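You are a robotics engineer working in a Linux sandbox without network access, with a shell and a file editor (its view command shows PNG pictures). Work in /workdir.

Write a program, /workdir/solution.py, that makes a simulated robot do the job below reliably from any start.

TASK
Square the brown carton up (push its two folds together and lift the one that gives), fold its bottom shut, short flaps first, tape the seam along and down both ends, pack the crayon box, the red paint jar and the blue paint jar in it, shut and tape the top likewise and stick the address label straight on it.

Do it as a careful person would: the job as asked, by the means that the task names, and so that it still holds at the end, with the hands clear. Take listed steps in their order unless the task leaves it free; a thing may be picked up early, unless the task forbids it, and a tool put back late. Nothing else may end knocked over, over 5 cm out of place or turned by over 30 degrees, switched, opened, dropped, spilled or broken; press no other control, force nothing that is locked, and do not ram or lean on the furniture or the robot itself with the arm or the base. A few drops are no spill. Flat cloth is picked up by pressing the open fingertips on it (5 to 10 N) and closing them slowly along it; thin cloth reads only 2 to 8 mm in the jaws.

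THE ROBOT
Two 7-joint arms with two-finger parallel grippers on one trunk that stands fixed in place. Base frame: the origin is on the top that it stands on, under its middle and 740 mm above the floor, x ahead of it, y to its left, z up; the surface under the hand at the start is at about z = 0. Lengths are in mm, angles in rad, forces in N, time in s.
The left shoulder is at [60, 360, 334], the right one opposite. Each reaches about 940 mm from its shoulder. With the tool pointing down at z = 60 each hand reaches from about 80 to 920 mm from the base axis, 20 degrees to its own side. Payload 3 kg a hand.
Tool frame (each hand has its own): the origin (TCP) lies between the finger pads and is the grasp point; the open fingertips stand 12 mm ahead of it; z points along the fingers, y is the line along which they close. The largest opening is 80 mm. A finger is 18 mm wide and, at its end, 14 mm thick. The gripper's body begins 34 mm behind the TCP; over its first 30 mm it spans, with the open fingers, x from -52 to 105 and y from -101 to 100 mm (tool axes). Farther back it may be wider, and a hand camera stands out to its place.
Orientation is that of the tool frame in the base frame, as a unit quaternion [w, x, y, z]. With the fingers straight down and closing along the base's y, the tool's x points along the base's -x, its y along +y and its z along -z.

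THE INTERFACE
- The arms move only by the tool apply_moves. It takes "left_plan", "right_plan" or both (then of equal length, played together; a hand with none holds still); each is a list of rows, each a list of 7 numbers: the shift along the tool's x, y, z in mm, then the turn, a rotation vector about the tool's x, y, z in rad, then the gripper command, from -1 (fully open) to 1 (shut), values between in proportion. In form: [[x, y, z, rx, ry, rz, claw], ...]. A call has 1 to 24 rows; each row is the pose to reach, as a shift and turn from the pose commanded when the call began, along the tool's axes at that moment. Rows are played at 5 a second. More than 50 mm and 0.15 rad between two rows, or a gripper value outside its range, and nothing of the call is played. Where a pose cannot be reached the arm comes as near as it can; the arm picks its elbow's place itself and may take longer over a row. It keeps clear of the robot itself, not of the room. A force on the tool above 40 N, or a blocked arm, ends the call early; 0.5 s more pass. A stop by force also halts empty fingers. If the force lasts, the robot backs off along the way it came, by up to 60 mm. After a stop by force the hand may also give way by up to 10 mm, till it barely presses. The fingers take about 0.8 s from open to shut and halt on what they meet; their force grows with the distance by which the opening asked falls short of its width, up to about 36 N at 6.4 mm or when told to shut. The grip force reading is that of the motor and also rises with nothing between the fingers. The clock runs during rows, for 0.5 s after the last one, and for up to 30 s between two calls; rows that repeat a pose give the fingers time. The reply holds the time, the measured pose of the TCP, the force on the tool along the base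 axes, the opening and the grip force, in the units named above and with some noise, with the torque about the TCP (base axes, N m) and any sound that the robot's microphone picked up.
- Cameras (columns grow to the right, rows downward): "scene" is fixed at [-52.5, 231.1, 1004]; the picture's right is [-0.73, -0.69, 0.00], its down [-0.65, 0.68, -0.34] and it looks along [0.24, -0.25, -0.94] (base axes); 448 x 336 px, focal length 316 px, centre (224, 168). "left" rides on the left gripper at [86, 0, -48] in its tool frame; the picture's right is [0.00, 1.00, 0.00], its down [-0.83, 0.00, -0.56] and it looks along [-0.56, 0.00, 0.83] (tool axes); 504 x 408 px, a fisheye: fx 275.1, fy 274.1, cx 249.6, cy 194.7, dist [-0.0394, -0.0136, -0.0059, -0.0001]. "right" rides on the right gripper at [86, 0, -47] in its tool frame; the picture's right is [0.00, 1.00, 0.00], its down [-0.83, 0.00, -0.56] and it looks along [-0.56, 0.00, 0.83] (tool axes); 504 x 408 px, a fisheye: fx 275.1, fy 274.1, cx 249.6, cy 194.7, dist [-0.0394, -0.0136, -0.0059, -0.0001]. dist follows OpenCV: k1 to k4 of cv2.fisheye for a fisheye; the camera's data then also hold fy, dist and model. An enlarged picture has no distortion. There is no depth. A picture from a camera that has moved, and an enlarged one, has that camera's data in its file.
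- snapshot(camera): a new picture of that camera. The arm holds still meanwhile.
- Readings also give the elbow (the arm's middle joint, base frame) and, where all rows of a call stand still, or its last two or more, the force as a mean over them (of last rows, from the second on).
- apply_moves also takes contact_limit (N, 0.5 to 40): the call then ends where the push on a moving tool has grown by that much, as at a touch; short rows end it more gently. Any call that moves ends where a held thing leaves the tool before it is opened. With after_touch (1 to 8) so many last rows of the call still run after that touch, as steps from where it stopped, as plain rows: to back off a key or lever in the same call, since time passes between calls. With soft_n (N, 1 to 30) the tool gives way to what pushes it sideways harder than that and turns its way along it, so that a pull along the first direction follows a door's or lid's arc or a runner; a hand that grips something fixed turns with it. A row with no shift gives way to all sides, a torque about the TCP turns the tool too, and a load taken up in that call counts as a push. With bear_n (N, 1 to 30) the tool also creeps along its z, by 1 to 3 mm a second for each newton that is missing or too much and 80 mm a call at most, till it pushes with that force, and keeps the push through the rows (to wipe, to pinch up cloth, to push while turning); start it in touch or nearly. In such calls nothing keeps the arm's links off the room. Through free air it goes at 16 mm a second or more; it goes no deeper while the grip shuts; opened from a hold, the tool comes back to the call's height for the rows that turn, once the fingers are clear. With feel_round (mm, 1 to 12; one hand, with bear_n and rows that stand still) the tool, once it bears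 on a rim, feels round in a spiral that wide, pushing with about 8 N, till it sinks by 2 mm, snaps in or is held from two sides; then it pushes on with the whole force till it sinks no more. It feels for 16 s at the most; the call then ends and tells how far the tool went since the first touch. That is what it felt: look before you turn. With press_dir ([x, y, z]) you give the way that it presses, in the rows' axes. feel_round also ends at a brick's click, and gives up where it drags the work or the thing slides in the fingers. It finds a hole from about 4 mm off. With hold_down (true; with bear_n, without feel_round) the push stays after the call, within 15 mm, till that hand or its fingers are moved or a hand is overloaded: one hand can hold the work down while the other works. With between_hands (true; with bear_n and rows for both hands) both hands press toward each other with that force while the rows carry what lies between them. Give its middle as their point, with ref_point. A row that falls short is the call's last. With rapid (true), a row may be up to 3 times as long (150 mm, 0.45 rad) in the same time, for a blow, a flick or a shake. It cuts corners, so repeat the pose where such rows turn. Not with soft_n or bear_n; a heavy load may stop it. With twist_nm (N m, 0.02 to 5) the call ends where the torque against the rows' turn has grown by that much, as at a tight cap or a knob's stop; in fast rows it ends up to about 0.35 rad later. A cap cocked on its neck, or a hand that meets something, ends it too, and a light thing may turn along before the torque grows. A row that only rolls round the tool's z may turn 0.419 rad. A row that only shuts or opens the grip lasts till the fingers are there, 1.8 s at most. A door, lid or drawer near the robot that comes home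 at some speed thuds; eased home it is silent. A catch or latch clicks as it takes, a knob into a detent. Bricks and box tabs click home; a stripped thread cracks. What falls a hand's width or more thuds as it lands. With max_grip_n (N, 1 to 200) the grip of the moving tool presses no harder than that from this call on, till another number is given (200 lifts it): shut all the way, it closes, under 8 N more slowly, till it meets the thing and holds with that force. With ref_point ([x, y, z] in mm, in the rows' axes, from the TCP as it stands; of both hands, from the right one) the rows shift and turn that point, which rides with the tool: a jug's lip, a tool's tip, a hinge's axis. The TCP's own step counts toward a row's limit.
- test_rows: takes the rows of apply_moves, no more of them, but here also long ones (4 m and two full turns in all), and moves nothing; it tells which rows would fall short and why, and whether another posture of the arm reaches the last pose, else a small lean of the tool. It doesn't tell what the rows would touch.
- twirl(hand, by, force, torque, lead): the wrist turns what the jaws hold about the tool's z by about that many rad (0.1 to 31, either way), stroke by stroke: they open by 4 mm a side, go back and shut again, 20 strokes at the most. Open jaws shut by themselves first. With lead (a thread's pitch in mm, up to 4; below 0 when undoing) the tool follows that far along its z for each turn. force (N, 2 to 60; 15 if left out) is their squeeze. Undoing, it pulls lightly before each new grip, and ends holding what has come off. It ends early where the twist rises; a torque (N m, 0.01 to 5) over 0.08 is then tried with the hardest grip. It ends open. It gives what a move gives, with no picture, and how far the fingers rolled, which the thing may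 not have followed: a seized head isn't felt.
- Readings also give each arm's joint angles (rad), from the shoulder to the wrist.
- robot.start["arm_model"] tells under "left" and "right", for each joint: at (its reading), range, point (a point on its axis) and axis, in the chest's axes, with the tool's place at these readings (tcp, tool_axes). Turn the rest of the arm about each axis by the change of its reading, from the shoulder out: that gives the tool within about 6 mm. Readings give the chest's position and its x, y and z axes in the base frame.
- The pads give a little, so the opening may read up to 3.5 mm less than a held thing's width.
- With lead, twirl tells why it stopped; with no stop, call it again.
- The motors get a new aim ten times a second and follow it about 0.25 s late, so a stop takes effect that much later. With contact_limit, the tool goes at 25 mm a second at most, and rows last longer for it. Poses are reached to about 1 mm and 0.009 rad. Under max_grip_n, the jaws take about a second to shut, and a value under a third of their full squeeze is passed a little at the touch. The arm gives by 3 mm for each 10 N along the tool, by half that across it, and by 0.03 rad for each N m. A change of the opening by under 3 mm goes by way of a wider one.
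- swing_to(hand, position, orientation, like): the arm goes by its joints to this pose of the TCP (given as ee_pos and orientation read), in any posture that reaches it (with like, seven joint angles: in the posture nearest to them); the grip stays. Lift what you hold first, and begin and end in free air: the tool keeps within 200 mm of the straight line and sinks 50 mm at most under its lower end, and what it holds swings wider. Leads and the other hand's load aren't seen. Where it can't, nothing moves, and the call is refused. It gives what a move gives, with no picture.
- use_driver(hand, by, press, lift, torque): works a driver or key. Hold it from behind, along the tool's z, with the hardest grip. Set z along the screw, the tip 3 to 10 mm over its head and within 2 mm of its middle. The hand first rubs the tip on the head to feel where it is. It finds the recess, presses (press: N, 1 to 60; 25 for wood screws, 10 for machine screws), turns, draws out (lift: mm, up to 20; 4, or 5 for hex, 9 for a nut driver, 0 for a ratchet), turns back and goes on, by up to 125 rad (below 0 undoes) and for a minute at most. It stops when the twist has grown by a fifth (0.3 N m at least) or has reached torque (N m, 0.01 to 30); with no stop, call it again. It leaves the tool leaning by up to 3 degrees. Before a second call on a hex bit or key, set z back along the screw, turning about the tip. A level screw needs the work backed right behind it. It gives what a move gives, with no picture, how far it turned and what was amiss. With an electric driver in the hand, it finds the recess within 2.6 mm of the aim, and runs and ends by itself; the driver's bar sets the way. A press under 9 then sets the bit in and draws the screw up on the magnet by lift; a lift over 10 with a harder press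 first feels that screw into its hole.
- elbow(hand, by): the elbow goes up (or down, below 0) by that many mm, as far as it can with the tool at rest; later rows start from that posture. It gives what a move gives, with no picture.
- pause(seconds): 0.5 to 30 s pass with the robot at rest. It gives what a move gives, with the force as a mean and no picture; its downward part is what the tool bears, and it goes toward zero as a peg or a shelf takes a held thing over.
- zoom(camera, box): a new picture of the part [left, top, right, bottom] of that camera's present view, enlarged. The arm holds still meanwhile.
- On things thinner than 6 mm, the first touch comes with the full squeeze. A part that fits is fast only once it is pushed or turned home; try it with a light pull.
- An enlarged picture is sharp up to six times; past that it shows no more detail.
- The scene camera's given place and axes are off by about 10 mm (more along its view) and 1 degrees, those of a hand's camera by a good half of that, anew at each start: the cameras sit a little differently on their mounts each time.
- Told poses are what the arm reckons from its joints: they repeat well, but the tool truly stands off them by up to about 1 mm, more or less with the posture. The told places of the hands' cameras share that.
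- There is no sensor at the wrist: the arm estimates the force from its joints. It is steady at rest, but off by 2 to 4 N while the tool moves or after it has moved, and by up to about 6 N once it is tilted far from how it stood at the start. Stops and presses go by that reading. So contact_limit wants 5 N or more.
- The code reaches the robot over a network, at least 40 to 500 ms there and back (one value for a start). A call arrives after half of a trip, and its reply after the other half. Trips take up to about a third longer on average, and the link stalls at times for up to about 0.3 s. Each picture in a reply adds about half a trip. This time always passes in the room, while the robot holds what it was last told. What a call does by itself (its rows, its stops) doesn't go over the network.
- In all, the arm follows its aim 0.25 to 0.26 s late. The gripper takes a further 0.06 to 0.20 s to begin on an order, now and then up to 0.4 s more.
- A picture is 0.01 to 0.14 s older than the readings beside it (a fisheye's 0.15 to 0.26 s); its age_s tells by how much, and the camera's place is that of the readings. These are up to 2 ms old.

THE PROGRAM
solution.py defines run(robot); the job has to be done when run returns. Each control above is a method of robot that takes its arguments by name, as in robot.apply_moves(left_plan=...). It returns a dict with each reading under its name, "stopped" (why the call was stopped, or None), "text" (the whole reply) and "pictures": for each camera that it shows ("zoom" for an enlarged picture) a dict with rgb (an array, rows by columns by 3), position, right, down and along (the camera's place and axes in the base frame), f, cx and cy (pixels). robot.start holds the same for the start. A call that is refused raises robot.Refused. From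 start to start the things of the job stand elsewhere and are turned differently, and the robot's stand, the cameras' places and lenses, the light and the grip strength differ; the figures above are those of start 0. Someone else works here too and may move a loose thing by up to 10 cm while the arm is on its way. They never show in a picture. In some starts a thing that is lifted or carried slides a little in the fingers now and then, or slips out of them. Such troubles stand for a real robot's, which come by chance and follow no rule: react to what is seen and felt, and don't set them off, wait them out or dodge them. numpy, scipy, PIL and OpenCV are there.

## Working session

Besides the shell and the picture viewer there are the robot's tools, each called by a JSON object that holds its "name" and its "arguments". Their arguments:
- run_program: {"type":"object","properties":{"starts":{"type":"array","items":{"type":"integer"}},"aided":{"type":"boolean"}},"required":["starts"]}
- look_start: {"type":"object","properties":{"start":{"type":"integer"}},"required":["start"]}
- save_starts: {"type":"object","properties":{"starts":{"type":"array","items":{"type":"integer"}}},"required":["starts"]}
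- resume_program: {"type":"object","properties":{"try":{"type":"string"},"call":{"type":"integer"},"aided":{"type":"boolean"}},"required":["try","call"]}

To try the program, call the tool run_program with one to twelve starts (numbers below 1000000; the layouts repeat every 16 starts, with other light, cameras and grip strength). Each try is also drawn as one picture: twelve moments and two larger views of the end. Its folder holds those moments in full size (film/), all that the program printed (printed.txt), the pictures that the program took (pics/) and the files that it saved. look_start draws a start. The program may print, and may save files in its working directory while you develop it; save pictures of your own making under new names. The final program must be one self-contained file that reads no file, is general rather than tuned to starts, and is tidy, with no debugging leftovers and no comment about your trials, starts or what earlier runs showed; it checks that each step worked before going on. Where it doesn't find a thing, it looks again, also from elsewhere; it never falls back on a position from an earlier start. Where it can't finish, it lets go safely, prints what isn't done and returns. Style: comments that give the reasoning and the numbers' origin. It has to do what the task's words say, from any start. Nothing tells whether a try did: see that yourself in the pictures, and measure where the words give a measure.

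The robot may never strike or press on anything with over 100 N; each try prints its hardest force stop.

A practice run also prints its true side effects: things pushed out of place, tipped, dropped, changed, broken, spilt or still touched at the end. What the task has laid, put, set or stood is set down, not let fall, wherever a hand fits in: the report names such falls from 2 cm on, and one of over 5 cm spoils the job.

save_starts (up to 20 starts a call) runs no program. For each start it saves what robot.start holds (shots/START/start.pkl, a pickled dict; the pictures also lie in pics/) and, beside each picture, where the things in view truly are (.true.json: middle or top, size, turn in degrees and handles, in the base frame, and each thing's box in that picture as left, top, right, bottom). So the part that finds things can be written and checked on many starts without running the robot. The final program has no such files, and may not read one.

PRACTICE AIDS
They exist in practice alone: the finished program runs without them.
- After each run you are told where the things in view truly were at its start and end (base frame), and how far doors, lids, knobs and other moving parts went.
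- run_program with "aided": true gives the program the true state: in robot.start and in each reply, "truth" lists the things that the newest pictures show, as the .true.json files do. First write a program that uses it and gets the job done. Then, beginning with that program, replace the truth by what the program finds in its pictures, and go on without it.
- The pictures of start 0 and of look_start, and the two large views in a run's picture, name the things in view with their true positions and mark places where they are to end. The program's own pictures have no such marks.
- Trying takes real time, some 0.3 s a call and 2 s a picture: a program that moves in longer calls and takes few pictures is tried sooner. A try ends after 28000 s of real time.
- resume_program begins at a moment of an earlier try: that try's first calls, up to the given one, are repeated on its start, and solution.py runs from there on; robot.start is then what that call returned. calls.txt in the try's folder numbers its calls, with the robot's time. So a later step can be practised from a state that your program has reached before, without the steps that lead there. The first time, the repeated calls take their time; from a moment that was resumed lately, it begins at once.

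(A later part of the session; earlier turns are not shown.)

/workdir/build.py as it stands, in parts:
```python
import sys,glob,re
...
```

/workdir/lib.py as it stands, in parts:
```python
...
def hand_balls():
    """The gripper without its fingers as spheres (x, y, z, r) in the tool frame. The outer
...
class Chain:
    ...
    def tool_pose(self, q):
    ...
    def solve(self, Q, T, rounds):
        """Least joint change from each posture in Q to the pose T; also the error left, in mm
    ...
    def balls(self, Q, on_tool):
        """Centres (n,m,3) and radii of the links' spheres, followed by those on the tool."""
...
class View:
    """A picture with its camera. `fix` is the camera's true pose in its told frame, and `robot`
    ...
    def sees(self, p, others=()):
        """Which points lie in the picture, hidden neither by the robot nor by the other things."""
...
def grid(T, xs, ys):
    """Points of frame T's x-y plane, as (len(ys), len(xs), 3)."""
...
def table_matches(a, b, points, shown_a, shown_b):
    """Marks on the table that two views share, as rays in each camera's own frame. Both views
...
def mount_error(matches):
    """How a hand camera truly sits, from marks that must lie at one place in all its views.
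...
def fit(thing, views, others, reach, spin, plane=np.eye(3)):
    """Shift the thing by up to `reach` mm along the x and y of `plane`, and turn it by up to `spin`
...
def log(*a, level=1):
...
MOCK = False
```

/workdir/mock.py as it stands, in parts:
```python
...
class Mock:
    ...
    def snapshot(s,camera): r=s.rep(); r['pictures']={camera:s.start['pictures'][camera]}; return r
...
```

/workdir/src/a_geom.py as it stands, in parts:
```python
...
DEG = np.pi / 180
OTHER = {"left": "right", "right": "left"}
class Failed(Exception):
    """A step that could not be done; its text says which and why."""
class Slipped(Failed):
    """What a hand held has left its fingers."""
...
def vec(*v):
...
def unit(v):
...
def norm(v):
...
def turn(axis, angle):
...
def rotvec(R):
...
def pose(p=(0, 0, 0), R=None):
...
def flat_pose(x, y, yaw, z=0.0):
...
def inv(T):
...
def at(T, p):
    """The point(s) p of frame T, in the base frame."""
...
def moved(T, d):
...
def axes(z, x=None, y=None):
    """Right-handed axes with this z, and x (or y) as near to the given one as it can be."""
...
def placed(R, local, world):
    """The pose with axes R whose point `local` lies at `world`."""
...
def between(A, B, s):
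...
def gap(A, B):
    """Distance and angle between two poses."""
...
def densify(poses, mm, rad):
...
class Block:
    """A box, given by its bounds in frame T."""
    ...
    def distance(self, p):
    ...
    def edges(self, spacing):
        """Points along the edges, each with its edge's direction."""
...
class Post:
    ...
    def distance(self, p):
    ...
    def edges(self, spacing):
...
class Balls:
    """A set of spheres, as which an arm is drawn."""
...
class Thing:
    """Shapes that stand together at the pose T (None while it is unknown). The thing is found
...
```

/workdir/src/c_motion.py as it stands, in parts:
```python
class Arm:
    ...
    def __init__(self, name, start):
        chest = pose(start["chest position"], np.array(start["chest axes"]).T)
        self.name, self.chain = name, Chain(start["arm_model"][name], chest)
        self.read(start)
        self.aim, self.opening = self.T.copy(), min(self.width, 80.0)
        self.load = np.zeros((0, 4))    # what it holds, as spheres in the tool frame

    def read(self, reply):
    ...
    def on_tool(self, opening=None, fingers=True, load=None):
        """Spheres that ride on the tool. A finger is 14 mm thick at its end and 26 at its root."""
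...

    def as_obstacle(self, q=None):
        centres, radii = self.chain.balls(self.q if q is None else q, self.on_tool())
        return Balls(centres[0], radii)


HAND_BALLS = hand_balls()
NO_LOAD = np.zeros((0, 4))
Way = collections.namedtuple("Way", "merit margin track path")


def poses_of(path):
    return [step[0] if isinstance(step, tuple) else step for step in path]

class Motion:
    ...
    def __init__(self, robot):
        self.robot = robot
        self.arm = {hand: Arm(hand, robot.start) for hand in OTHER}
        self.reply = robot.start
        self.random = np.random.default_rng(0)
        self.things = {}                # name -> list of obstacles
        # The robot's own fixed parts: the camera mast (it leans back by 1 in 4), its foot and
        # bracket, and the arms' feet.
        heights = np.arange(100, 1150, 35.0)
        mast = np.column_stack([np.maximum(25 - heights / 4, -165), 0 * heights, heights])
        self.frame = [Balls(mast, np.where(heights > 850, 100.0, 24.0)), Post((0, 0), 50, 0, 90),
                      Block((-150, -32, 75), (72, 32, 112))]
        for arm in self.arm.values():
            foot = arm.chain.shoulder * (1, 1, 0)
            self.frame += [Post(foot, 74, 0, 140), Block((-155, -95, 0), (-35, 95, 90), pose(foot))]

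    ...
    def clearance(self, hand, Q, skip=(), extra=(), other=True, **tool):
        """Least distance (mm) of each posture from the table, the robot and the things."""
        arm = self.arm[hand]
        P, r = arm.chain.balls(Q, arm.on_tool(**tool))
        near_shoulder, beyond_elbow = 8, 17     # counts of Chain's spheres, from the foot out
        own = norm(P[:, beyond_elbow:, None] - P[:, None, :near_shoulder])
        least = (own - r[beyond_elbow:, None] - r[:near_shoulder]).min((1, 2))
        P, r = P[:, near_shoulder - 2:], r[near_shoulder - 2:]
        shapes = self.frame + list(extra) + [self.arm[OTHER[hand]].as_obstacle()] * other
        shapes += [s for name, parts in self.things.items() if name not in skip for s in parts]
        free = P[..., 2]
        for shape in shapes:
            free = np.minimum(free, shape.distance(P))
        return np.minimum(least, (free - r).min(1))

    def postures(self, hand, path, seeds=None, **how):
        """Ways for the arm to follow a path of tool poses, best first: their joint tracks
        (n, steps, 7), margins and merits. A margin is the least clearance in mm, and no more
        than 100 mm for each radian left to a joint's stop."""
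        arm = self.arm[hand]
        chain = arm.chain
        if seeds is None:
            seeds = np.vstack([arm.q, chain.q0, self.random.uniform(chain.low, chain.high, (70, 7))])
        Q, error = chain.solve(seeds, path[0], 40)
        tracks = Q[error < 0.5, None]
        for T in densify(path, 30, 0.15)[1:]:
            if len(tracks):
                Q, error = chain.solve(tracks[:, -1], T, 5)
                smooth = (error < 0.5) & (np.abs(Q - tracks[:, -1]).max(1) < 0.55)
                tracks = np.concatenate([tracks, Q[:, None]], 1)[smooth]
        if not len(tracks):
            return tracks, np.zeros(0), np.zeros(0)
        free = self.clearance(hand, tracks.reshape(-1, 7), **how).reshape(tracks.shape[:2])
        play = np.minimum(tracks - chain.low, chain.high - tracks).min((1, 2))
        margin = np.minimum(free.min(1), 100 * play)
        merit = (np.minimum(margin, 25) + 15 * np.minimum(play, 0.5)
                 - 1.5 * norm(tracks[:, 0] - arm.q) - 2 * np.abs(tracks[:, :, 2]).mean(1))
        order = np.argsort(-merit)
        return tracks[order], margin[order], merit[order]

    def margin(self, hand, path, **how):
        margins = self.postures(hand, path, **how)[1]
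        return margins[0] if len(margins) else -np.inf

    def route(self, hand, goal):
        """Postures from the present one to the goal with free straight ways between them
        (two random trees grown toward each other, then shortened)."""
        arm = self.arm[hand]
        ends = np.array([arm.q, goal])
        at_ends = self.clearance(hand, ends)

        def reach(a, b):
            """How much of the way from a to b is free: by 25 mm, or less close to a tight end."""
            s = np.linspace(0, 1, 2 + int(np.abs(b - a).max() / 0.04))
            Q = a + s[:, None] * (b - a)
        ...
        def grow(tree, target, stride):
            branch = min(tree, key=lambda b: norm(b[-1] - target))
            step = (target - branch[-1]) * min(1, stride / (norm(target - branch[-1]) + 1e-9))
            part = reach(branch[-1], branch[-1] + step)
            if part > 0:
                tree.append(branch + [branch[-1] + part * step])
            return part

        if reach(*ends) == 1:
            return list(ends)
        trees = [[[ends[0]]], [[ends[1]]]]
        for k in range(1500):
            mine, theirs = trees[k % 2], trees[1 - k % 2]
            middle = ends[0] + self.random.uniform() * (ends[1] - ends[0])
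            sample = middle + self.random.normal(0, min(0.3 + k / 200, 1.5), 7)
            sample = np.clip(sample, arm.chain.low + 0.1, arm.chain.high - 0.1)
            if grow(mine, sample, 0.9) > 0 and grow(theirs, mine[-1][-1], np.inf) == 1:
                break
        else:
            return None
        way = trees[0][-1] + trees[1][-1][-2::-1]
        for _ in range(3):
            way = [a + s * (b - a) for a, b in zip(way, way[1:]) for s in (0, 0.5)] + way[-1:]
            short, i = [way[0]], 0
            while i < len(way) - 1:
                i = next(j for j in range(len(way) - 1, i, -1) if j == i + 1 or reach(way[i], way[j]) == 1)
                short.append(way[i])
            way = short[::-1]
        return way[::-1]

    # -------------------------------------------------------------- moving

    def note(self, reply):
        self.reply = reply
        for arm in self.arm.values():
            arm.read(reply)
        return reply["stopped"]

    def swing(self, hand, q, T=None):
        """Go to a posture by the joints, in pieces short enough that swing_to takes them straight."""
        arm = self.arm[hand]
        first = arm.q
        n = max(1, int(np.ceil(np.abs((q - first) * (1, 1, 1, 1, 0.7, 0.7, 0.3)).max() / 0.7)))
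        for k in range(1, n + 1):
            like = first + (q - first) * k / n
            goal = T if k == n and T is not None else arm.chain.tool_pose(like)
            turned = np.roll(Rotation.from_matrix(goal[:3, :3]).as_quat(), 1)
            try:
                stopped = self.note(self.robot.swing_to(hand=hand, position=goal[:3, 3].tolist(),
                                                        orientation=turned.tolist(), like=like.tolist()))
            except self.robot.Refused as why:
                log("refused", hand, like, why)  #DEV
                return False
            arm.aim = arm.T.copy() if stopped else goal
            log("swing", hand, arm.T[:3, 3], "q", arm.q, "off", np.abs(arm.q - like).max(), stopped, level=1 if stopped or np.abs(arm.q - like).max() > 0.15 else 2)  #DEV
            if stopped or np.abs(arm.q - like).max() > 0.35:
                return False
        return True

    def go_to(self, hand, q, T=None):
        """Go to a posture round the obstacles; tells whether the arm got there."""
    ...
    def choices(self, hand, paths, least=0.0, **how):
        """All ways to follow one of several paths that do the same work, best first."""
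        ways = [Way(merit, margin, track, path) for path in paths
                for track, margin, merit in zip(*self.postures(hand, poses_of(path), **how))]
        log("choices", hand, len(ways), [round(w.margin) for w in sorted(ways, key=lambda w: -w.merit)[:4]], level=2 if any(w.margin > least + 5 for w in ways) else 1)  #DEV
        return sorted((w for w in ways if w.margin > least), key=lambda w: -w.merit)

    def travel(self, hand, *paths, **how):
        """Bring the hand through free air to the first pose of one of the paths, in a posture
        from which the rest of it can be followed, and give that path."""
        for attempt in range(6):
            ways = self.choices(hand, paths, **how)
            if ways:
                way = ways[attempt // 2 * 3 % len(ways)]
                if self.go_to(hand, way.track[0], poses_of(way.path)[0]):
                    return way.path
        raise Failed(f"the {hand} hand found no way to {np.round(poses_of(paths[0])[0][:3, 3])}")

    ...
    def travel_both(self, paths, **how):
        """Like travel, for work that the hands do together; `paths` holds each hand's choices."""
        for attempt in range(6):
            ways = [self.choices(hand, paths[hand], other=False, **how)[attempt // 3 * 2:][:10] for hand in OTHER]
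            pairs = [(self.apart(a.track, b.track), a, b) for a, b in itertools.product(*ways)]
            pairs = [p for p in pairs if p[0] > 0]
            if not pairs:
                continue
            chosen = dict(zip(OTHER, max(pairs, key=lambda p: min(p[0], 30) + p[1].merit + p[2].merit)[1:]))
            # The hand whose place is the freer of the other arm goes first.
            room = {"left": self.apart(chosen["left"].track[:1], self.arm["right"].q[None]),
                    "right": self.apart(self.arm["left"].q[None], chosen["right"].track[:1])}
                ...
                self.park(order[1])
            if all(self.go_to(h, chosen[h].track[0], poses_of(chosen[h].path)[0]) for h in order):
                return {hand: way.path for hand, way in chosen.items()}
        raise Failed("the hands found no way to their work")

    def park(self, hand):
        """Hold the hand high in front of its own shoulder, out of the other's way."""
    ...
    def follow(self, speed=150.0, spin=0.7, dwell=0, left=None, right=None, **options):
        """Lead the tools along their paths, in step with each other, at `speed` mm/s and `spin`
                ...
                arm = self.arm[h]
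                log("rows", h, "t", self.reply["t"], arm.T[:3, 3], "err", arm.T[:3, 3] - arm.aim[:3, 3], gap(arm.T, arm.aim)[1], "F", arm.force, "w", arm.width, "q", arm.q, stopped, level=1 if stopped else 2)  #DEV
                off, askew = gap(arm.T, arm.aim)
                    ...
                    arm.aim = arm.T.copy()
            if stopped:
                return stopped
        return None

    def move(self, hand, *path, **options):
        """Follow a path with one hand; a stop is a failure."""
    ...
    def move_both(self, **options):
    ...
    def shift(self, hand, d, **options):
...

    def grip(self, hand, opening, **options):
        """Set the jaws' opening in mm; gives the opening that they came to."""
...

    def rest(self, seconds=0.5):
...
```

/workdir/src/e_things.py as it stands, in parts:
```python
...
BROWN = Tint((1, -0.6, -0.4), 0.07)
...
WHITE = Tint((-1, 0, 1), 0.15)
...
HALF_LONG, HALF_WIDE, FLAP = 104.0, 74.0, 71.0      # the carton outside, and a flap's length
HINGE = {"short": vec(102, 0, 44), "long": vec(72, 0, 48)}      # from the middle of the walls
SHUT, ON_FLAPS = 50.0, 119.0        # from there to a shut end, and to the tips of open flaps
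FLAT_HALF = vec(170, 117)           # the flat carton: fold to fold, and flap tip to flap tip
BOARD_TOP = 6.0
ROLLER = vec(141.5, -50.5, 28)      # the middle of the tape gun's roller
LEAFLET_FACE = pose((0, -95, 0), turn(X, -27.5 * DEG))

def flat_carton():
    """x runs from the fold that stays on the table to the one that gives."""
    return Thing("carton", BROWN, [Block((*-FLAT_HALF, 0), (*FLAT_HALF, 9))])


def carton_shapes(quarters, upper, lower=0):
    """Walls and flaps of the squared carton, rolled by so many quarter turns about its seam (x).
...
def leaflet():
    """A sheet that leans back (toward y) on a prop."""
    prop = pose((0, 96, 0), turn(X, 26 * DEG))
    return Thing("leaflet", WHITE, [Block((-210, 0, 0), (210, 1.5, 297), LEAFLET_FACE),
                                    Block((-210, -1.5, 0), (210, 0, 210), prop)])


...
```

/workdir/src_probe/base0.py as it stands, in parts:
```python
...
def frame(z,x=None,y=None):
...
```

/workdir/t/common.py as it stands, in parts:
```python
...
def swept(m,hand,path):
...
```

View /workdir/v/m.png

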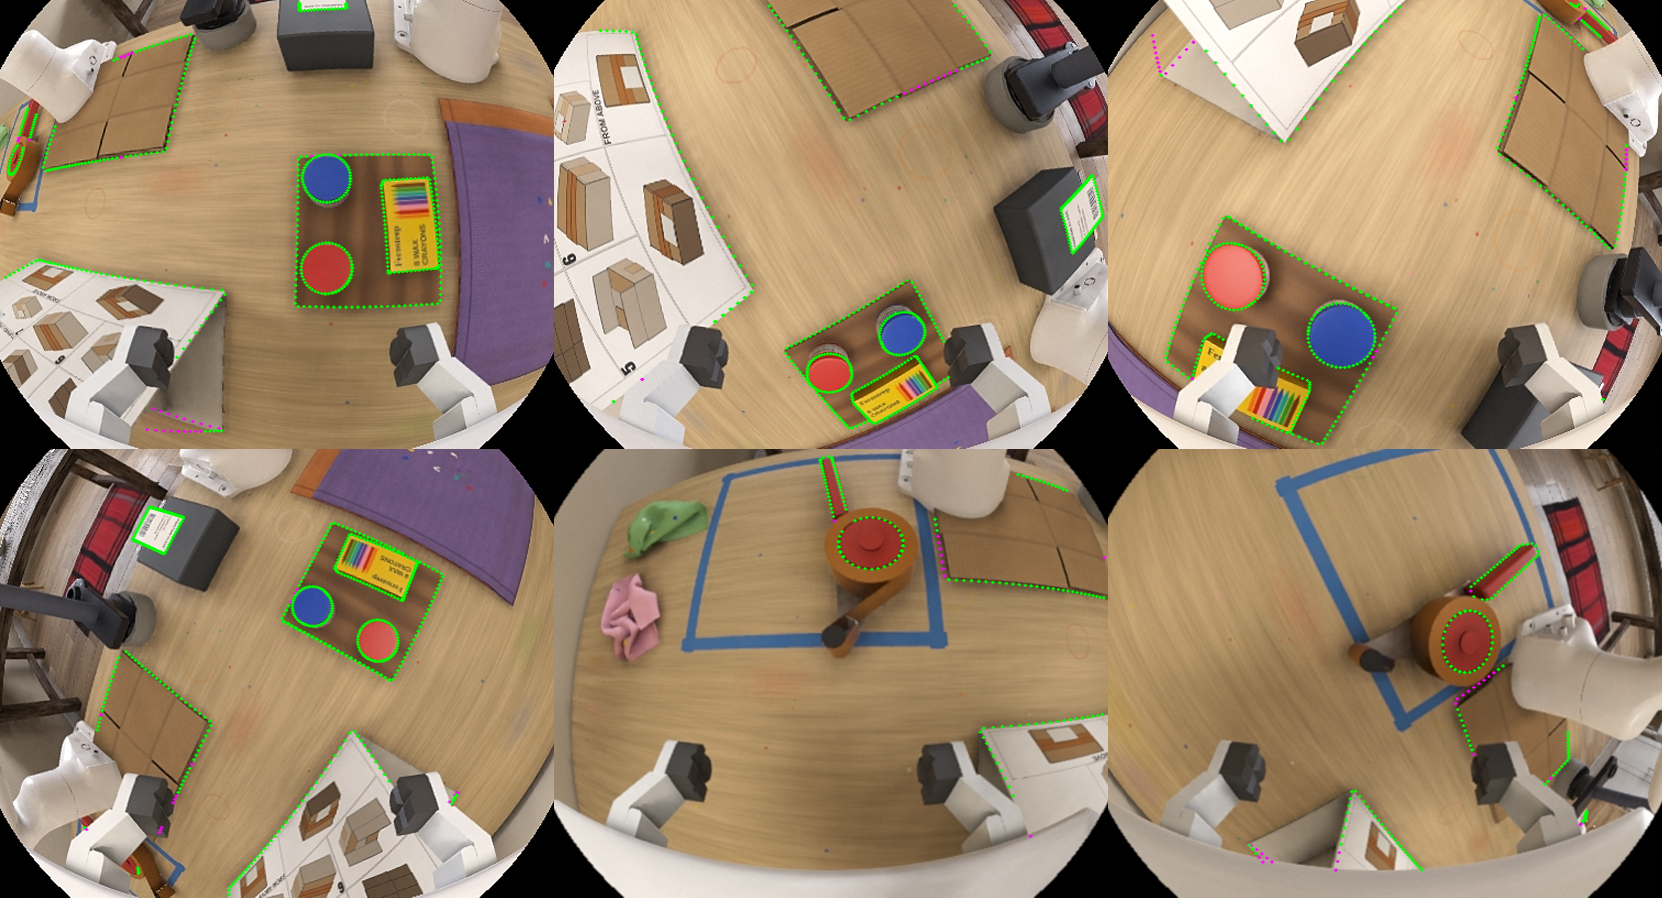

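```bash
cd /workdir; grep -h "leaflet width" runs/01*/log.txt | head -2; df -h /workdir | tail -1
python3 - <<'EOF'
s=open('src/c_motion.py').read()
def rep(a,b):
    global s
    assert s.count(a)==1,(a,s.count(a)); s=s.replace(a,b)
rep('''    def as_obstacle(self, q=None):
        centres, radii = self.chain.balls(self.q if q is None else q, self.on_tool())
        return Balls(centres[0], radii)
''','''    def as_obstacle(self, track=None):
        """The room that the arm takes now, or all along a track of postures."""
        centres, radii = self.chain.balls(self.q if track is None else track, self.on_tool(self.width))
        return Balls(centres.reshape(-1, 3), np.tile(radii, len(centres)))
''')
rep('''        self.load = np.zeros((0, 4))    # what''','''        self.load = NO_LOAD             # what''')
rep('''HAND_BALLS = hand_balls()
NO_LOAD = np.zeros((0, 4))
Way = collections.namedtuple("Way", "merit margin track path")


''','')
s='''HAND_BALLS = hand_balls()
NO_LOAD = np.zeros((0, 4))
TIP = 12.4      # from the TCP to the fingertips
Way = collections.namedtuple("Way", "merit margin track number")


'''+s
rep('''        self.reply = robot.start
''','''        self.heard = []
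''')
rep('''        self.things = {}                # name -> list of obstacles
''','''        self.things = []
        # Where the arms may not go: the wall behind the table, the wall to its right, the shelf
        # over it, and the unseen room above and behind the robot.
        far = 3000
        self.room = [Block((722, -far, 0), (far, far, far)), Block((-far, -far, 0), (far, -1070, far)),
                     Block((450, -far, 712), (far, far, far)), Block((-far, -far, 980), (far, far, far)),
                     Block((-far, -far, 0), (-400, far, far))]
''')
rep('''        shapes = self.frame + list(extra) + [self.arm[OTHER[hand]].as_obstacle()] * other
        shapes += [s for name, parts in self.things.items() if name not in skip for s in parts]
''','''        shapes = self.frame + self.room + list(extra) + [self.arm[OTHER[hand]].as_obstacle()] * other
        shapes += [thing for thing in self.things if thing not in skip]
''')
rep('''    def margin(self, hand, path, **how):
        margins = self.postures(hand, path, **how)[1]
        return margins[0] if len(margins) else -np.inf
''','''    def swept(self, hand, path):
        """The room that the arm will take when it follows a path from where it is."""
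        arm = self.arm[hand]
        track = [arm.q]
        for T in densify([arm.aim] + path, 40, 0.2)[1:]:
            track.append(arm.chain.solve(track[-1], T, 8)[0][0])
        return arm.as_obstacle(np.array(track))
''')
rep('''                 - 1.5 * norm(tracks[:, 0] - arm.q)''','''                 - 2 * norm(tracks[:, 0] - arm.q)''')
rep('''        """Postures from the present one to the goal with free straight ways between them
        (two random trees grown toward each other, then shortened)."""''','''        """Postures from the present one to the goal with free straight ways between them: directly,
        else with the tool raised at both ends, else by two random trees grown toward each other."""''')
rep('''        if reach(*ends) == 1:
            return list(ends)
        trees''','''        def raised(q, height):
            T = arm.chain.tool_pose(q)
            for z in np.arange(T[2, 3], height, 40):
                q = arm.chain.solve(q, moved(T, Z * (z + 40 - T[2, 3])), 6)[0][0]
            return np.clip(q, arm.chain.low + 0.15, arm.chain.high - 0.15)

        def shortened(way):
            for _ in range(4):
                way = [a + s * (b - a) for a, b in zip(way, way[1:]) for s in (0, 0.5)] + way[-1:]
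                short, i = [way[0]], 0
                while i < len(way) - 1:
                    i = next(j for j in range(len(way) - 1, i, -1) if j == i + 1 or reach(way[i], way[j]) == 1)
                    short.append(way[i])
                way = short[::-1]
            return way

        if reach(*ends) == 1:
            return list(ends)
        for height in (200, 280, 360, 440):
            way = [ends[0], raised(ends[0], height), raised(ends[1], height), ends[1]]
            if all(reach(a, b) == 1 for a, b in zip(way, way[1:])):
                return shortened(way)
        trees''')
i=s.index("                break\n        else:\n            return None"); j=s.index("    # -------------------------------------------------------------- moving")
s=s[:i]+'''                return shortened(trees[0][-1] + trees[1][-1][-2::-1])
        return None

'''+s[j:]
rep('''        self.reply = reply
        for arm in self.arm.values():
            arm.read(reply)
        return reply["stopped"]
''','''        """Take in a reply; gives why the robot stopped, or None."""
        self.clock = reply["t"]  #DEV
        for arm in self.arm.values():
            arm.read(reply)
        for line in reply["text"].splitlines():
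            if line.startswith("heard:"):
                self.heard += line[6:].replace(",", " ").split()
        return reply["stopped"]

    def check_hold(self, stopped):
        if stopped and "left the tool" in stopped:
            raise Slipped("a thing slipped out of the fingers")
''')
rep('''            if stopped or np.abs(arm.q - like).max() > 0.35:
''','''            self.check_hold(stopped)
            if stopped or np.abs(arm.q - like).max() > 0.35:
''')
rep('''        ways = [Way(merit, margin, track, path) for path in paths
''','''        ways = [Way(merit, margin, track, number) for number, path in enumerate(paths)
''')
rep('''        from which the rest of it can be followed, and give that path."""''','''        from which the rest of it can be followed, and give that path's number."""''')
rep('''                if self.go_to(hand, way.track[0], poses_of(way.path)[0]):
                    return way.path
''','''                if self.go_to(hand, way.track[0], poses_of(paths[way.number])[0]):
                    return way.number
''')
rep('''            if all(self.go_to(h, chosen[h].track[0], poses_of(chosen[h].path)[0]) for h in order):
                return {hand: way.path for hand, way in chosen.items()}
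''','''            if all(self.go_to(h, chosen[h].track[0], poses_of(paths[h][chosen[h].number])[0]) for h in order):
                return {hand: way.number for hand, way in chosen.items()}
''')
rep('self.reply["t"]','self.clock')
rep('''            if stopped:
                return stopped
''','''            if stopped:
                self.check_hold(stopped)
                return stopped
''')
rep('''    def grip(self''','''    def touch(self, hand, d, speed=15):
        """Shift by d, but only till the tool meets something; tells whether it did."""
        return bool(self.follow(**{hand: [moved(self.arm[hand].aim, d)]}, speed=speed, contact_limit=5))

    def grip(self''')
open('src/c_motion.py','w').write(s)

s=open('src/e_things.py').read()
rep('''FLAT_HALF = vec(170, 117)           # the flat carton: fold to fold, and flap tip to flap tip
''','''FOLD = 170.0                        # from the flat carton's middle to either fold
''')
rep('''    """x runs from the fold that stays on the table to the one that gives."""
    return Thing("carton", BROWN, [Block((*-FLAT_HALF, 0), (*FLAT_HALF, 9))])
''','''    """x runs from the fold that stays on the table to the one that gives. Each layer is a long and
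    a short wall with their flaps; the short walls slope by 2 degrees."""
    slope = turn(Y, -2 * DEG)
    long_walls = [Block((0, -119, 0), (200, 119, 4), pose(p)) for p in ((-FOLD, 0, 0), (-30, 0, 9))]
    short_walls = [Block((0, -115, 0), (140, 115, 4), pose(p, slope)) for p in ((30, 0, 0), (-FOLD, 0, 4))]
    return Thing("carton", BROWN, long_walls + short_walls)
''')
rep('''    """A sheet that leans back (toward y) on a prop."""
    prop = pose((0, 96, 0), turn(X, 26 * DEG))
    return Thing("leaflet", WHITE, [Block((-210, 0, 0), (210, 1.5, 297), LEAFLET_FACE),
                                    Block((-210, -1.5, 0), (210, 0, 210), prop)])
''','''    """A sheet that leans back (toward y) on two fins."""
    return Thing("leaflet", WHITE, [Block((-210, 0, 0), (210, 1.5, 297), LEAFLET_FACE)],
                 [Block((-185, -30, 0), (185, 0, 210), pose((0, 96, 0), turn(X, 26 * DEG)))])
''')
rep('pose((0, -95, 0)','pose((0, -96.5, 0)')
open('src/e_things.py','w').write(s)
EOF
cat > src/f_eyes.py <<'EOF'
# ------------------------------------------------------------------ looking

SEEN = 0.5      # the least support at which a thing counts as found


def level(angle):
    return vec(np.cos(angle), np.sin(angle), 0)


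def down(heading, lean=0.0):
    """Axes of a tool that points down, its camera toward the heading and its back leaning that way."""
    return turn(Z, heading) @ turn(Y, lean) @ axes(-Z, x=X)


class Eyes(Motion):
    """Finds things with the hand cameras. The scene camera is left aside: it is too coarse for
    this work, and the arms hide much from it."""

    def __init__(self, robot):
        super().__init__(robot)
        self.mount = {h: inv(self.arm[h].T) @ View(robot.start["pictures"][h]).told for h in OTHER}
        self.fix = {h: np.eye(4) for h in OTHER}

    def view(self, hand):
        picture = self.robot.snapshot(camera=hand)["pictures"][hand]
        return View(picture, self.fix[hand], self.frame + [arm.as_obstacle() for arm in self.arm.values()])

    def look(self, hand, eye, target, turns=range(0, 360, 45)):
        """A view of a point from a place, the picture's right toward any of `turns` (degrees);
        given as a list, which is empty if the camera can't get there."""
        cameras = [pose(eye, axes(vec(*target) - eye, x=level(a * DEG))) for a in turns]
        try:
            self.travel(hand, *[[T @ inv(self.mount[hand])] for T in cameras], least=15)
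        except Failed:
            log("no look", hand, vec(*eye))  #DEV
            return []
        self.rest()     # pictures are older than the readings, so the arm must have come to rest
        return [self.view(hand)]

    def calibrate(self, hand, stations):
        """Learn how the hand's camera sits from views of the table; gives these views."""
        views = [view for eye, target, a in stations for view in self.look(hand, eye, target, [a])]
        middle = np.mean([target for _, target, _ in stations], 0)
        points = grid(pose(middle), np.arange(-250, 300.0), np.arange(-300, 300.0))
        shown = {view: view.sees(points[::5, ::5]).repeat(5, 0).repeat(5, 1) for view in views}
        matches = [(a, b, *table_matches(a, b, points, shown[a], shown[b]))
                   for a, b in itertools.combinations(views, 2)]
        self.fix[hand], agreeing = mount_error(matches)
        log("calibrated", hand, self.fix[hand][:3, 3], rotvec(self.fix[hand][:3, :3]) / DEG, agreeing, [len(m[2]) for m in matches])  #DEV
        for view in views:
            view.T = view.told @ self.fix[hand]
        return views

    def spot(self, thing, views, reach, spin):
        """Look for a thing within `reach` mm and `spin` degrees of its pose, and update that."""
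        spin *= DEG * any(isinstance(shape, Block) for shape in thing.marked)    # round things don't turn
        T, support = fit(thing, views, [other for other in self.things if other is not thing], reach, spin)
        T, support = dev_spot(self, thing, views, reach, spin, T, support)  #DEV
        if support >= SEEN:
            thing.T = T
        return support >= SEEN

    def search(self, thing, hands, reach=200, spin=90):
        """Look for a thing from one side after another."""
        middle, views = thing.middle(), []
        for bearing, hand in itertools.product((150, 210, 90, 270, 0), hands):
            eye = vec(*middle[:2], 330 + middle[2] / 2) + 130 * level(bearing * DEG)
            eye[0] = np.clip(eye[0], 260, 520)      # where the hands have room
            if self.arm[OTHER[hand]].as_obstacle().distance(eye) < 200:
                self.park(OTHER[hand])
            new = self.look(hand, eye, middle)
            views = views[-1:] + new
            if new and self.spot(thing, views, reach, spin):
                return
        raise Failed(f"the {thing.name} was not found")

    def find(self, thing, hands=tuple(OTHER)):
        """Update a thing's pose; tells whether the hands could stay where they were for that."""
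        views = [self.view(hand) for hand in hands]
        if self.spot(thing, views, 16, 6) or self.spot(thing, views, 130, 45):
            return True
        self.search(thing, hands)
        return False

    def approach(self, thing, paths, **how):
        """Bring one hand or both to the start of their work on a thing. paths(T) gives each hand's
        choice of paths for the thing at T. The thing may be moved while the arms are on their way,
        so it is looked at on arrival. Gives each hand's path, fitted to what was seen."""
        how.setdefault("skip", [thing])
        for _ in range(5):
            planned, choices = thing.T, paths(thing.T)
            if len(choices) == 2:
                chosen = self.travel_both(choices, **how)
            else:
                chosen = {hand: self.travel(hand, *choices[hand], **how) for hand in choices}
            stayed = self.find(thing, list(chosen))
            off, askew = gap(planned, thing.T)
            if stayed and off < 12 and askew < 5 * DEG:
                return {hand: paths(thing.T)[hand][number] for hand, number in chosen.items()}
        raise Failed(f"the {thing.name} was never where the hands came to it")

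    def reach_for(self, thing, hand, paths, **how):
        return self.approach(thing, lambda T: {hand: paths(T)}, **how)[hand]


EOF
cat > src/g_carton.py <<'EOF'
# ------------------------------------------------------------------ work on the carton
# The places are those at which both arms can do a step within their joints' ranges. At the last
# two the carton stands with its seam (its x) toward the left hand.

SQUARING_PLACE = flat_pose(478, -250, -90 * DEG)
TAPING_PLACE = flat_pose(460, -145, 108 * DEG)
PACKING_PLACE = flat_pose(420, -212, 114 * DEG)
END = {"left": 1, "right": -1}      # each hand's end of the seam


def squaring_grip(angle, squeeze):
    """Both tools, in the flat carton's frame, when it has opened by `angle` degrees and each hand
    aims `squeeze` mm beyond its fold. The short wall that gives turns about its lower crease; from
    72 degrees on it stays and the other fold rises, or the carton would topple.
    A flat finger would lock the two layers together, so each hand leans and meets its fold with
    the fingertips' edge alone, at the crease's height."""
    wall = np.interp(angle, [0, 40, 80], [0, 40, 72])
    crease = vec(30, 0, 4)
    left = crease + turn(Y, (angle - wall) * DEG) @ vec(-200, 0, 0)
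    right = crease + turn(Y, -wall * DEG) @ vec(140, 0, 0)
    inward = unit(right - left) * squeeze
    opened = np.interp(angle, [8, 30], [0, 1])      # then the tips lie outside and under the creases
    left_lean = np.interp(angle, [40, 80], [10, 24])
    right_lean = np.interp(angle, [8, 40, 80, 140], [18, 0, 0, 48])
    return {"left": placed(down(np.pi, left_lean * DEG), (-9, 0, TIP), left + inward + opened * vec(-3, 0, -1)),
            "right": placed(down(np.pi, -right_lean * DEG), (9, 0, TIP), right - inward + opened * vec(3, 0, -4))}


def flap_paths(hand, kind, first, last):
    """Ways for a fingertip to push a flap from one angle to another (degrees), from the middle of
    the walls. Fingers cling to card, so the tip rolls on the flap at a fixed distance from the
    crease. Short flaps are pushed with one finger of the open hand, which can reach into the
    carton; long ones with the shut hand, leaning toward its own end to leave room for the other."""
    way, long = np.sign(last - first), kind == "long"
    radius, roll = ((60, 6) if way > 0 else (52, 0)) if long else ((48, 20) if way > 0 else (52, 20))
    crease = pose(R=turn(Z, (1 - END[hand] + long) * np.pi / 2)) @ pose(HINGE[kind])
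    paths = []
    for camera in (1, -1):
        R = turn(Y, roll * DEG) @ turn(X, long * 21 * DEG) @ axes(-Z, x=camera * Y)
        R = R if long else turn(Z, -camera * 15 * DEG) @ R
        inner = -np.sign(R[0, 1])
        corners = np.array([(x, inner * y, TIP) for x in (-9, 9) for y in ((-14, 14) if long else (40, 54))]) @ R.T
        flank = R @ vec(0, 0.32 * inner * (way if long else way > 0), -1)    # a finger's back tapers
        flank /= norm(flank[::2])
        path, before, r = [], None, radius
        for a in np.linspace(first, last, 1 + round(abs(last - first) / 8)) * DEG:
            along, facing = vec(-np.sin(a), 0, np.cos(a)), way * vec(np.cos(a), 0, np.sin(a))
            corner = corners[np.argmin(corners @ facing)]
            if flank @ facing > 0:      # the tip lies on the flap, else the flap's edge on the finger
                r += 0 if before is None else along @ (corner - before)
                touch = r * along
            else:
                touch = FLAP * along - (FLAP - r) * flank
            p, before = touch + 2 * facing - corner, corner
            p[1] = -20 * long - corners[:, 1].mean()
            path.append(crease @ pose(p, R))
        paths.append(path)
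    return paths


class CartonWork(Eyes):
    """Squares the carton, turns it and folds its flaps."""

    def __init__(self, robot):
        super().__init__(robot)
        self.carton = flat_carton()
        self.flaps = {"short": 0, "long": 0}    # at the end that is being worked on, in degrees
        self.other_flaps, self.height = 0, HALF_WIDE

    def reshape(self, quarters=0):
        """Redraw the carton, with the end that is being worked on so many quarter turns from up."""
        self.height = HALF_WIDE if quarters % 2 else SHUT if self.other_flaps else ON_FLAPS
        self.carton.marked = carton_shapes(quarters, self.flaps, self.other_flaps)

    def crowding(self, poses, shapes=None):
        """By how much the carton at these poses comes closer than 15 mm to the other things."""
        points = [p for shape in shapes or self.carton.marked for p, _ in shape.edges(12)]
        others = [thing for thing in self.things if thing is not self.carton] + self.frame[:3]
        return sum(max(0, 15 - min(other.distance(at(T, points)).min() for other in others)) for T in poses)

    def free_place(self, place, shapes):
        """The place, shifted to the right as far as these shapes need to clear the other things."""
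        return min((moved(place, vec(0.15, -1, 0) * d) for d in range(0, 101, 10)),
                   key=lambda T: self.crowding([T], shapes))

    # -------------------------------------------------------------- squaring

    def draw_out(self):
        """Slide the flat carton to where both hands reach its folds, under two pressed fingertips."""
        def lane(T):
            goals = [moved(SQUARING_PLACE, Y * d) for d in (0, 15, -15, 30, -30, 45)]
            lanes = [[T, moved(G, X * part * (T[0, 3] - G[0, 3])), G] for G in goals for part in (0, 0.3, 0.6, 0.85)]
            return min(lanes, key=lambda way: self.crowding(densify(way, 20, 0.1)))

        def paths(T):
            presses = [pose((-110, y, 9 + TIP), down(a * DEG)) for y, a in ((45, 90), (60, 135), (60, 45))]
            return [[moved(T @ P, Z * 110)] + [moved(W @ P, Z * 10) for W in lane(T)] for P in presses]

        for _ in range(4):
            self.grip("left", 80)
            path = self.reach_for(self.carton, "left", paths, fingers=False)
            goal = lane(self.carton.T)[-1]
            off, askew = gap(self.carton.T, goal)
            if off < 20 and askew < 5 * DEG:
                return
            self.move("left", path[1])
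            if self.touch("left", -Z * 22):
                self.follow(left=[self.arm["left"].aim], dwell=4, bear_n=10)
                sunk = Z * (self.arm["left"].aim - path[1])[2, 3]
                self.follow(left=[moved(T, sunk) for T in path[2:]], speed=90, spin=0.4, bear_n=10)
                self.carton.T = goal
            self.shift("left", Z * 110)
        raise Failed("the flat carton would not slide to the place for squaring")

    def open_carton(self, left_lift, right_lift):
        """Push the folds together and lift the one that gives; tells whether the carton opened.
        The lifts (mm) vary where the fingertips meet the folds."""
        def apart(T, hand, mm, up):
            return moved(T @ squaring_grip(2, -mm)[hand], Z * up)

        def paths(T):
            return {h: [[apart(T, h, 8, 110), apart(T, h, 8, 2)]
                        + [T @ squaring_grip(a, 0)[h] for a in (40, 80, 110, 132)]] for h in OTHER}

        def lead(*stages, speed=50):
            steps = [s for a, b in zip(stages, stages[1:]) for s in np.linspace(a, b, 4)[1:]]
            return self.follow(speed=speed, **{h: [moved(T @ squaring_grip(*s)[h], Z * lift[h]) for s in steps]
                                               for h in OTHER})

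        for hand in OTHER:
            self.grip(hand, 50)
        self.approach(self.carton, paths, fingers=False, least=-5)
        T, lift = self.carton.T, {"left": left_lift, "right": right_lift}
        # The edges must meet the creases within a millimetre, so each hand feels for the table.
        self.move_both(left=[apart(T, "left", 8, 4)], right=[apart(T, "right", 8, 1.5)], speed=70)
        for hand, arm in self.arm.items():
            if not self.touch(hand, -Z * 12, speed=5):
                raise Failed("the table was not felt beside the carton")
            lift[hand] += np.clip(at(arm.T, [(9, 0, TIP), (-9, 0, TIP)])[:, 2].min(), -2, 2)
            log("table", hand, at(arm.T, [(9, 0, TIP), (-9, 0, TIP)])[:, 2].min(), arm.force)  #DEV
        lead((2, -8), (2, -8), (2, -3), speed=20)
        for arm in self.arm.values():
            arm.aim = moved(arm.aim, Z * (arm.T - arm.aim)[2, 3])
        stopped = lead((2, -3), (2, 12))
        log("edges", at(inv(T) @ self.arm["left"].T, (-9, 0, TIP)), at(inv(T) @ self.arm["right"].T, (9, 0, TIP)), self.arm["left"].force - self.arm["right"].force)  #DEV
        stopped = stopped or lead((2, 12), (8, 12), (14, 10), (20, 8), (28, 6))
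        # Opened by 28 degrees the folds are 330 mm apart; lifted as one plank they stay 340.
        span = norm(at(self.arm["left"].T, (-9, 0, TIP)) - at(self.arm["right"].T, (9, 0, TIP)))
        log("span", span, self.arm["left"].force - self.arm["right"].force)  #DEV
        if stopped or not 326 < span < 335:
            self.follow(right=[apart(T, "right", 4, 2)], left=[apart(T, "left", 4, 2)], speed=40)
            self.move_both(**{h: [apart(T, h, 12, 4), apart(T, h, 12, 110)] for h in OTHER})
            return False
        # The creases spring back by about 55 degrees, less when held for a while; they stop at 135.
        stopped = lead((28, 6), (40, 6), (60, 3), (80, 2), (110, 2), (130, 2))
        self.rest(20)
        if stopped or lead((130, 2), (120, 0), (100, -1), (84, -2)):
            raise Failed("the carton stuck while it was squared")
        self.move_both(left=[moved(self.arm["left"].aim, T[:3, :3] @ d) for d in ((-6, 0, -22), (-45, 0, 0))],
                       right=[moved(self.arm["right"].aim, T[:3, :3] @ d) for d in ((50, 0, 0), (80, 0, 20))], speed=40)
        self.carton.T = T @ flat_pose(-68, 0, np.pi)
        self.reshape(-1)
        return True

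    def square(self):
        for lifts in ((-0.2, 0), (0.3, 0.5), (-0.2, -0.8), (-0.6, 0.8), (0.6, 0), (0, 1.5)):
            self.draw_out()
            if self.open_carton(*lifts):
                return
        raise Failed("the carton would not open")

    # -------------------------------------------------------------- carrying and turning

    def lifting_paths(self, T, goal, rolled_height=None, leans=(35, 22)):
        """Ways for the hands to press the end walls between their open fingers and take the carton
        from T to the goal; given the height of its middle afterward, with a quarter turn about the
        seam. The hands then begin leaning against that turn and end leaning with it."""
        A = T @ pose(Z * self.height)
        if rolled_height is None:
            B, lifted = goal @ pose(Z * self.height), self.height + 8
            holds = [(lean, 0, vec(0, 0, 10)) for lean in leans]
        else:
            B, lifted = goal @ pose(Z * rolled_height, turn(X, np.pi / 2)), 152     # flap tips swing at 140
            holds = [(45, back, vec(0, 15, 15) * (rolled_height == SHUT)) for back in (45, 55, 65)]
        way = [between(A, B, s) for s in np.linspace(0, 1, 7)]
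        way = [A] + [moved(K, Z * (lifted - K[2, 3])) for K in way] + [B]

        def path(end, lean, back, spot):
            R = turn(X, -back * DEG) @ down((1 - end) * np.pi / 2, lean * DEG)
            off, near, pressing, freed = (placed(R, (-9, 0, TIP), spot + end * X * (HALF_LONG + d))
                                          for d in (45, 9, -4.5, 4))    # 4.5 mm too deep: about 10 N
            return [A @ off, A @ near] + [K @ pressing for K in way] + [B @ freed, B @ off]

        return {hand: [path(END[hand], *hold) for hold in holds] for hand in OTHER}

    def carry(self, goal, rolled_height=None):
        for hand in OTHER:
            self.grip(hand, 60)
        paths = self.approach(self.carton, lambda T: self.lifting_paths(T, goal, rolled_height))

        def lead(part, **how):
            self.move_both(**{hand: paths[hand][part] for hand in OTHER}, **how)
            return (self.arm["left"].force - self.arm["right"].force) @ self.carton.T[:3, 0] / 2

        idle = lead(slice(1, 2))
        squeeze = lead(slice(2, 3), speed=25) - idle
        log("squeeze", squeeze)  #DEV
        if squeeze < 3 and not MOCK:  #DEV
            raise Failed("the hands did not get hold of the carton")  #DEV
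        lead(slice(3, -3), speed=90, spin=0.5)
        lead(slice(-3, None), speed=55)
        self.carton.T = goal

    def stand_bottom_up(self):
        self.carry(self.free_place(TAPING_PLACE, carton_shapes(0, self.flaps)), ON_FLAPS)
        self.reshape()

    def turn_over(self):
        """Two quarter turns. The hand that packs needs room under the flaps, once they are spread."""
        place = self.free_place(PACKING_PLACE, [Block((-175, -80, 0), (215, 80, 20)), Block((-104, -135, 0), (104, 135, 20))])
        self.carry(between(self.carton.T, PACKING_PLACE, 0.8), HALF_WIDE)
        self.flaps, self.other_flaps = {"short": 0, "long": 0}, 90
        self.reshape(-1)
        self.carry(place, SHUT)
        self.reshape()

    # -------------------------------------------------------------- flaps

    def fold(self, kind, last, stays, hold=0, **limit):
        """Push both flaps of a kind to the angle `last` and hold them there for some seconds, after
        which they spring back to about `stays`. Tells whether they went all the way."""
        way = np.sign(last - self.flaps[kind])
        first = self.flaps[kind] - 14 * way

        def paths(T):
            C = T @ pose(Z * self.height)
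            return {h: [[moved(C @ path[0], Z * 80)] + [C @ P for P in path]
                        for path in flap_paths(h, kind, first, last)] for h in OTHER}

        for hand in OTHER:
            self.grip(hand, 0 if kind == "long" else 80)
        chosen = self.approach(self.carton, paths)
        self.move_both(**{h: chosen[h][:2] for h in OTHER}, speed=80)
        stopped = self.follow(**{h: chosen[h][2:] for h in OTHER}, speed=50, **limit)
        log("fold", kind, last, stopped, self.arm["left"].force, self.arm["right"].force); dev_state(self)  #DEV
        if hold and not stopped:
            self.rest(hold)
        # Back along the same arc till the flaps have let go of the fingers, then up.
        angles = np.linspace(first, last, len(chosen["left"]) - 1)
        here = np.argmin([gap(P, self.arm["left"].T)[0] for P in chosen["left"][1:]])
        free = 0 if stopped else np.abs(angles - (stays - 35 * way)).argmin()
        self.move_both(**{h: chosen[h][1:][free:here + 1][::-1] + [moved(chosen[h][1 + free], Z * 80)]
                          for h in OTHER}, speed=90)
        if not stopped:
            self.flaps[kind] = stays
            self.reshape()
        return not stopped

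    def spread_flaps(self):
        """Fold the top flaps outward: upright, they would keep the hand from reaching the floor."""
        if not (self.fold("short", -152, -80) and self.fold("long", -118, -51)):
            raise Failed("the top flaps would not fold outward")

    def shut_flaps(self, depth, hold):
        """The short flaps are creased far into the carton, so that they spring back to level and
        no further; if one stands any higher, the long flaps catch on its edge."""
        for _ in range(3):
            self.fold("short", depth, 90, hold, contact_limit=25)
            if self.fold("long", 94, 47, 12, contact_limit=18):
                return
            self.flaps = {"short": 60, "long": min(self.flaps["long"], -10)}
            depth, hold = min(depth + 6, 164), 25
        raise Failed("the long flaps catch on the short ones")


EOF
```

```text
#6 leaflet width 2.80 [0.90 1.60 -0.90]
#6 leaflet width 3.10 [1.00 -5.30 -2.90]
/dev/vda        252G  1.8G   80G   3% /
```

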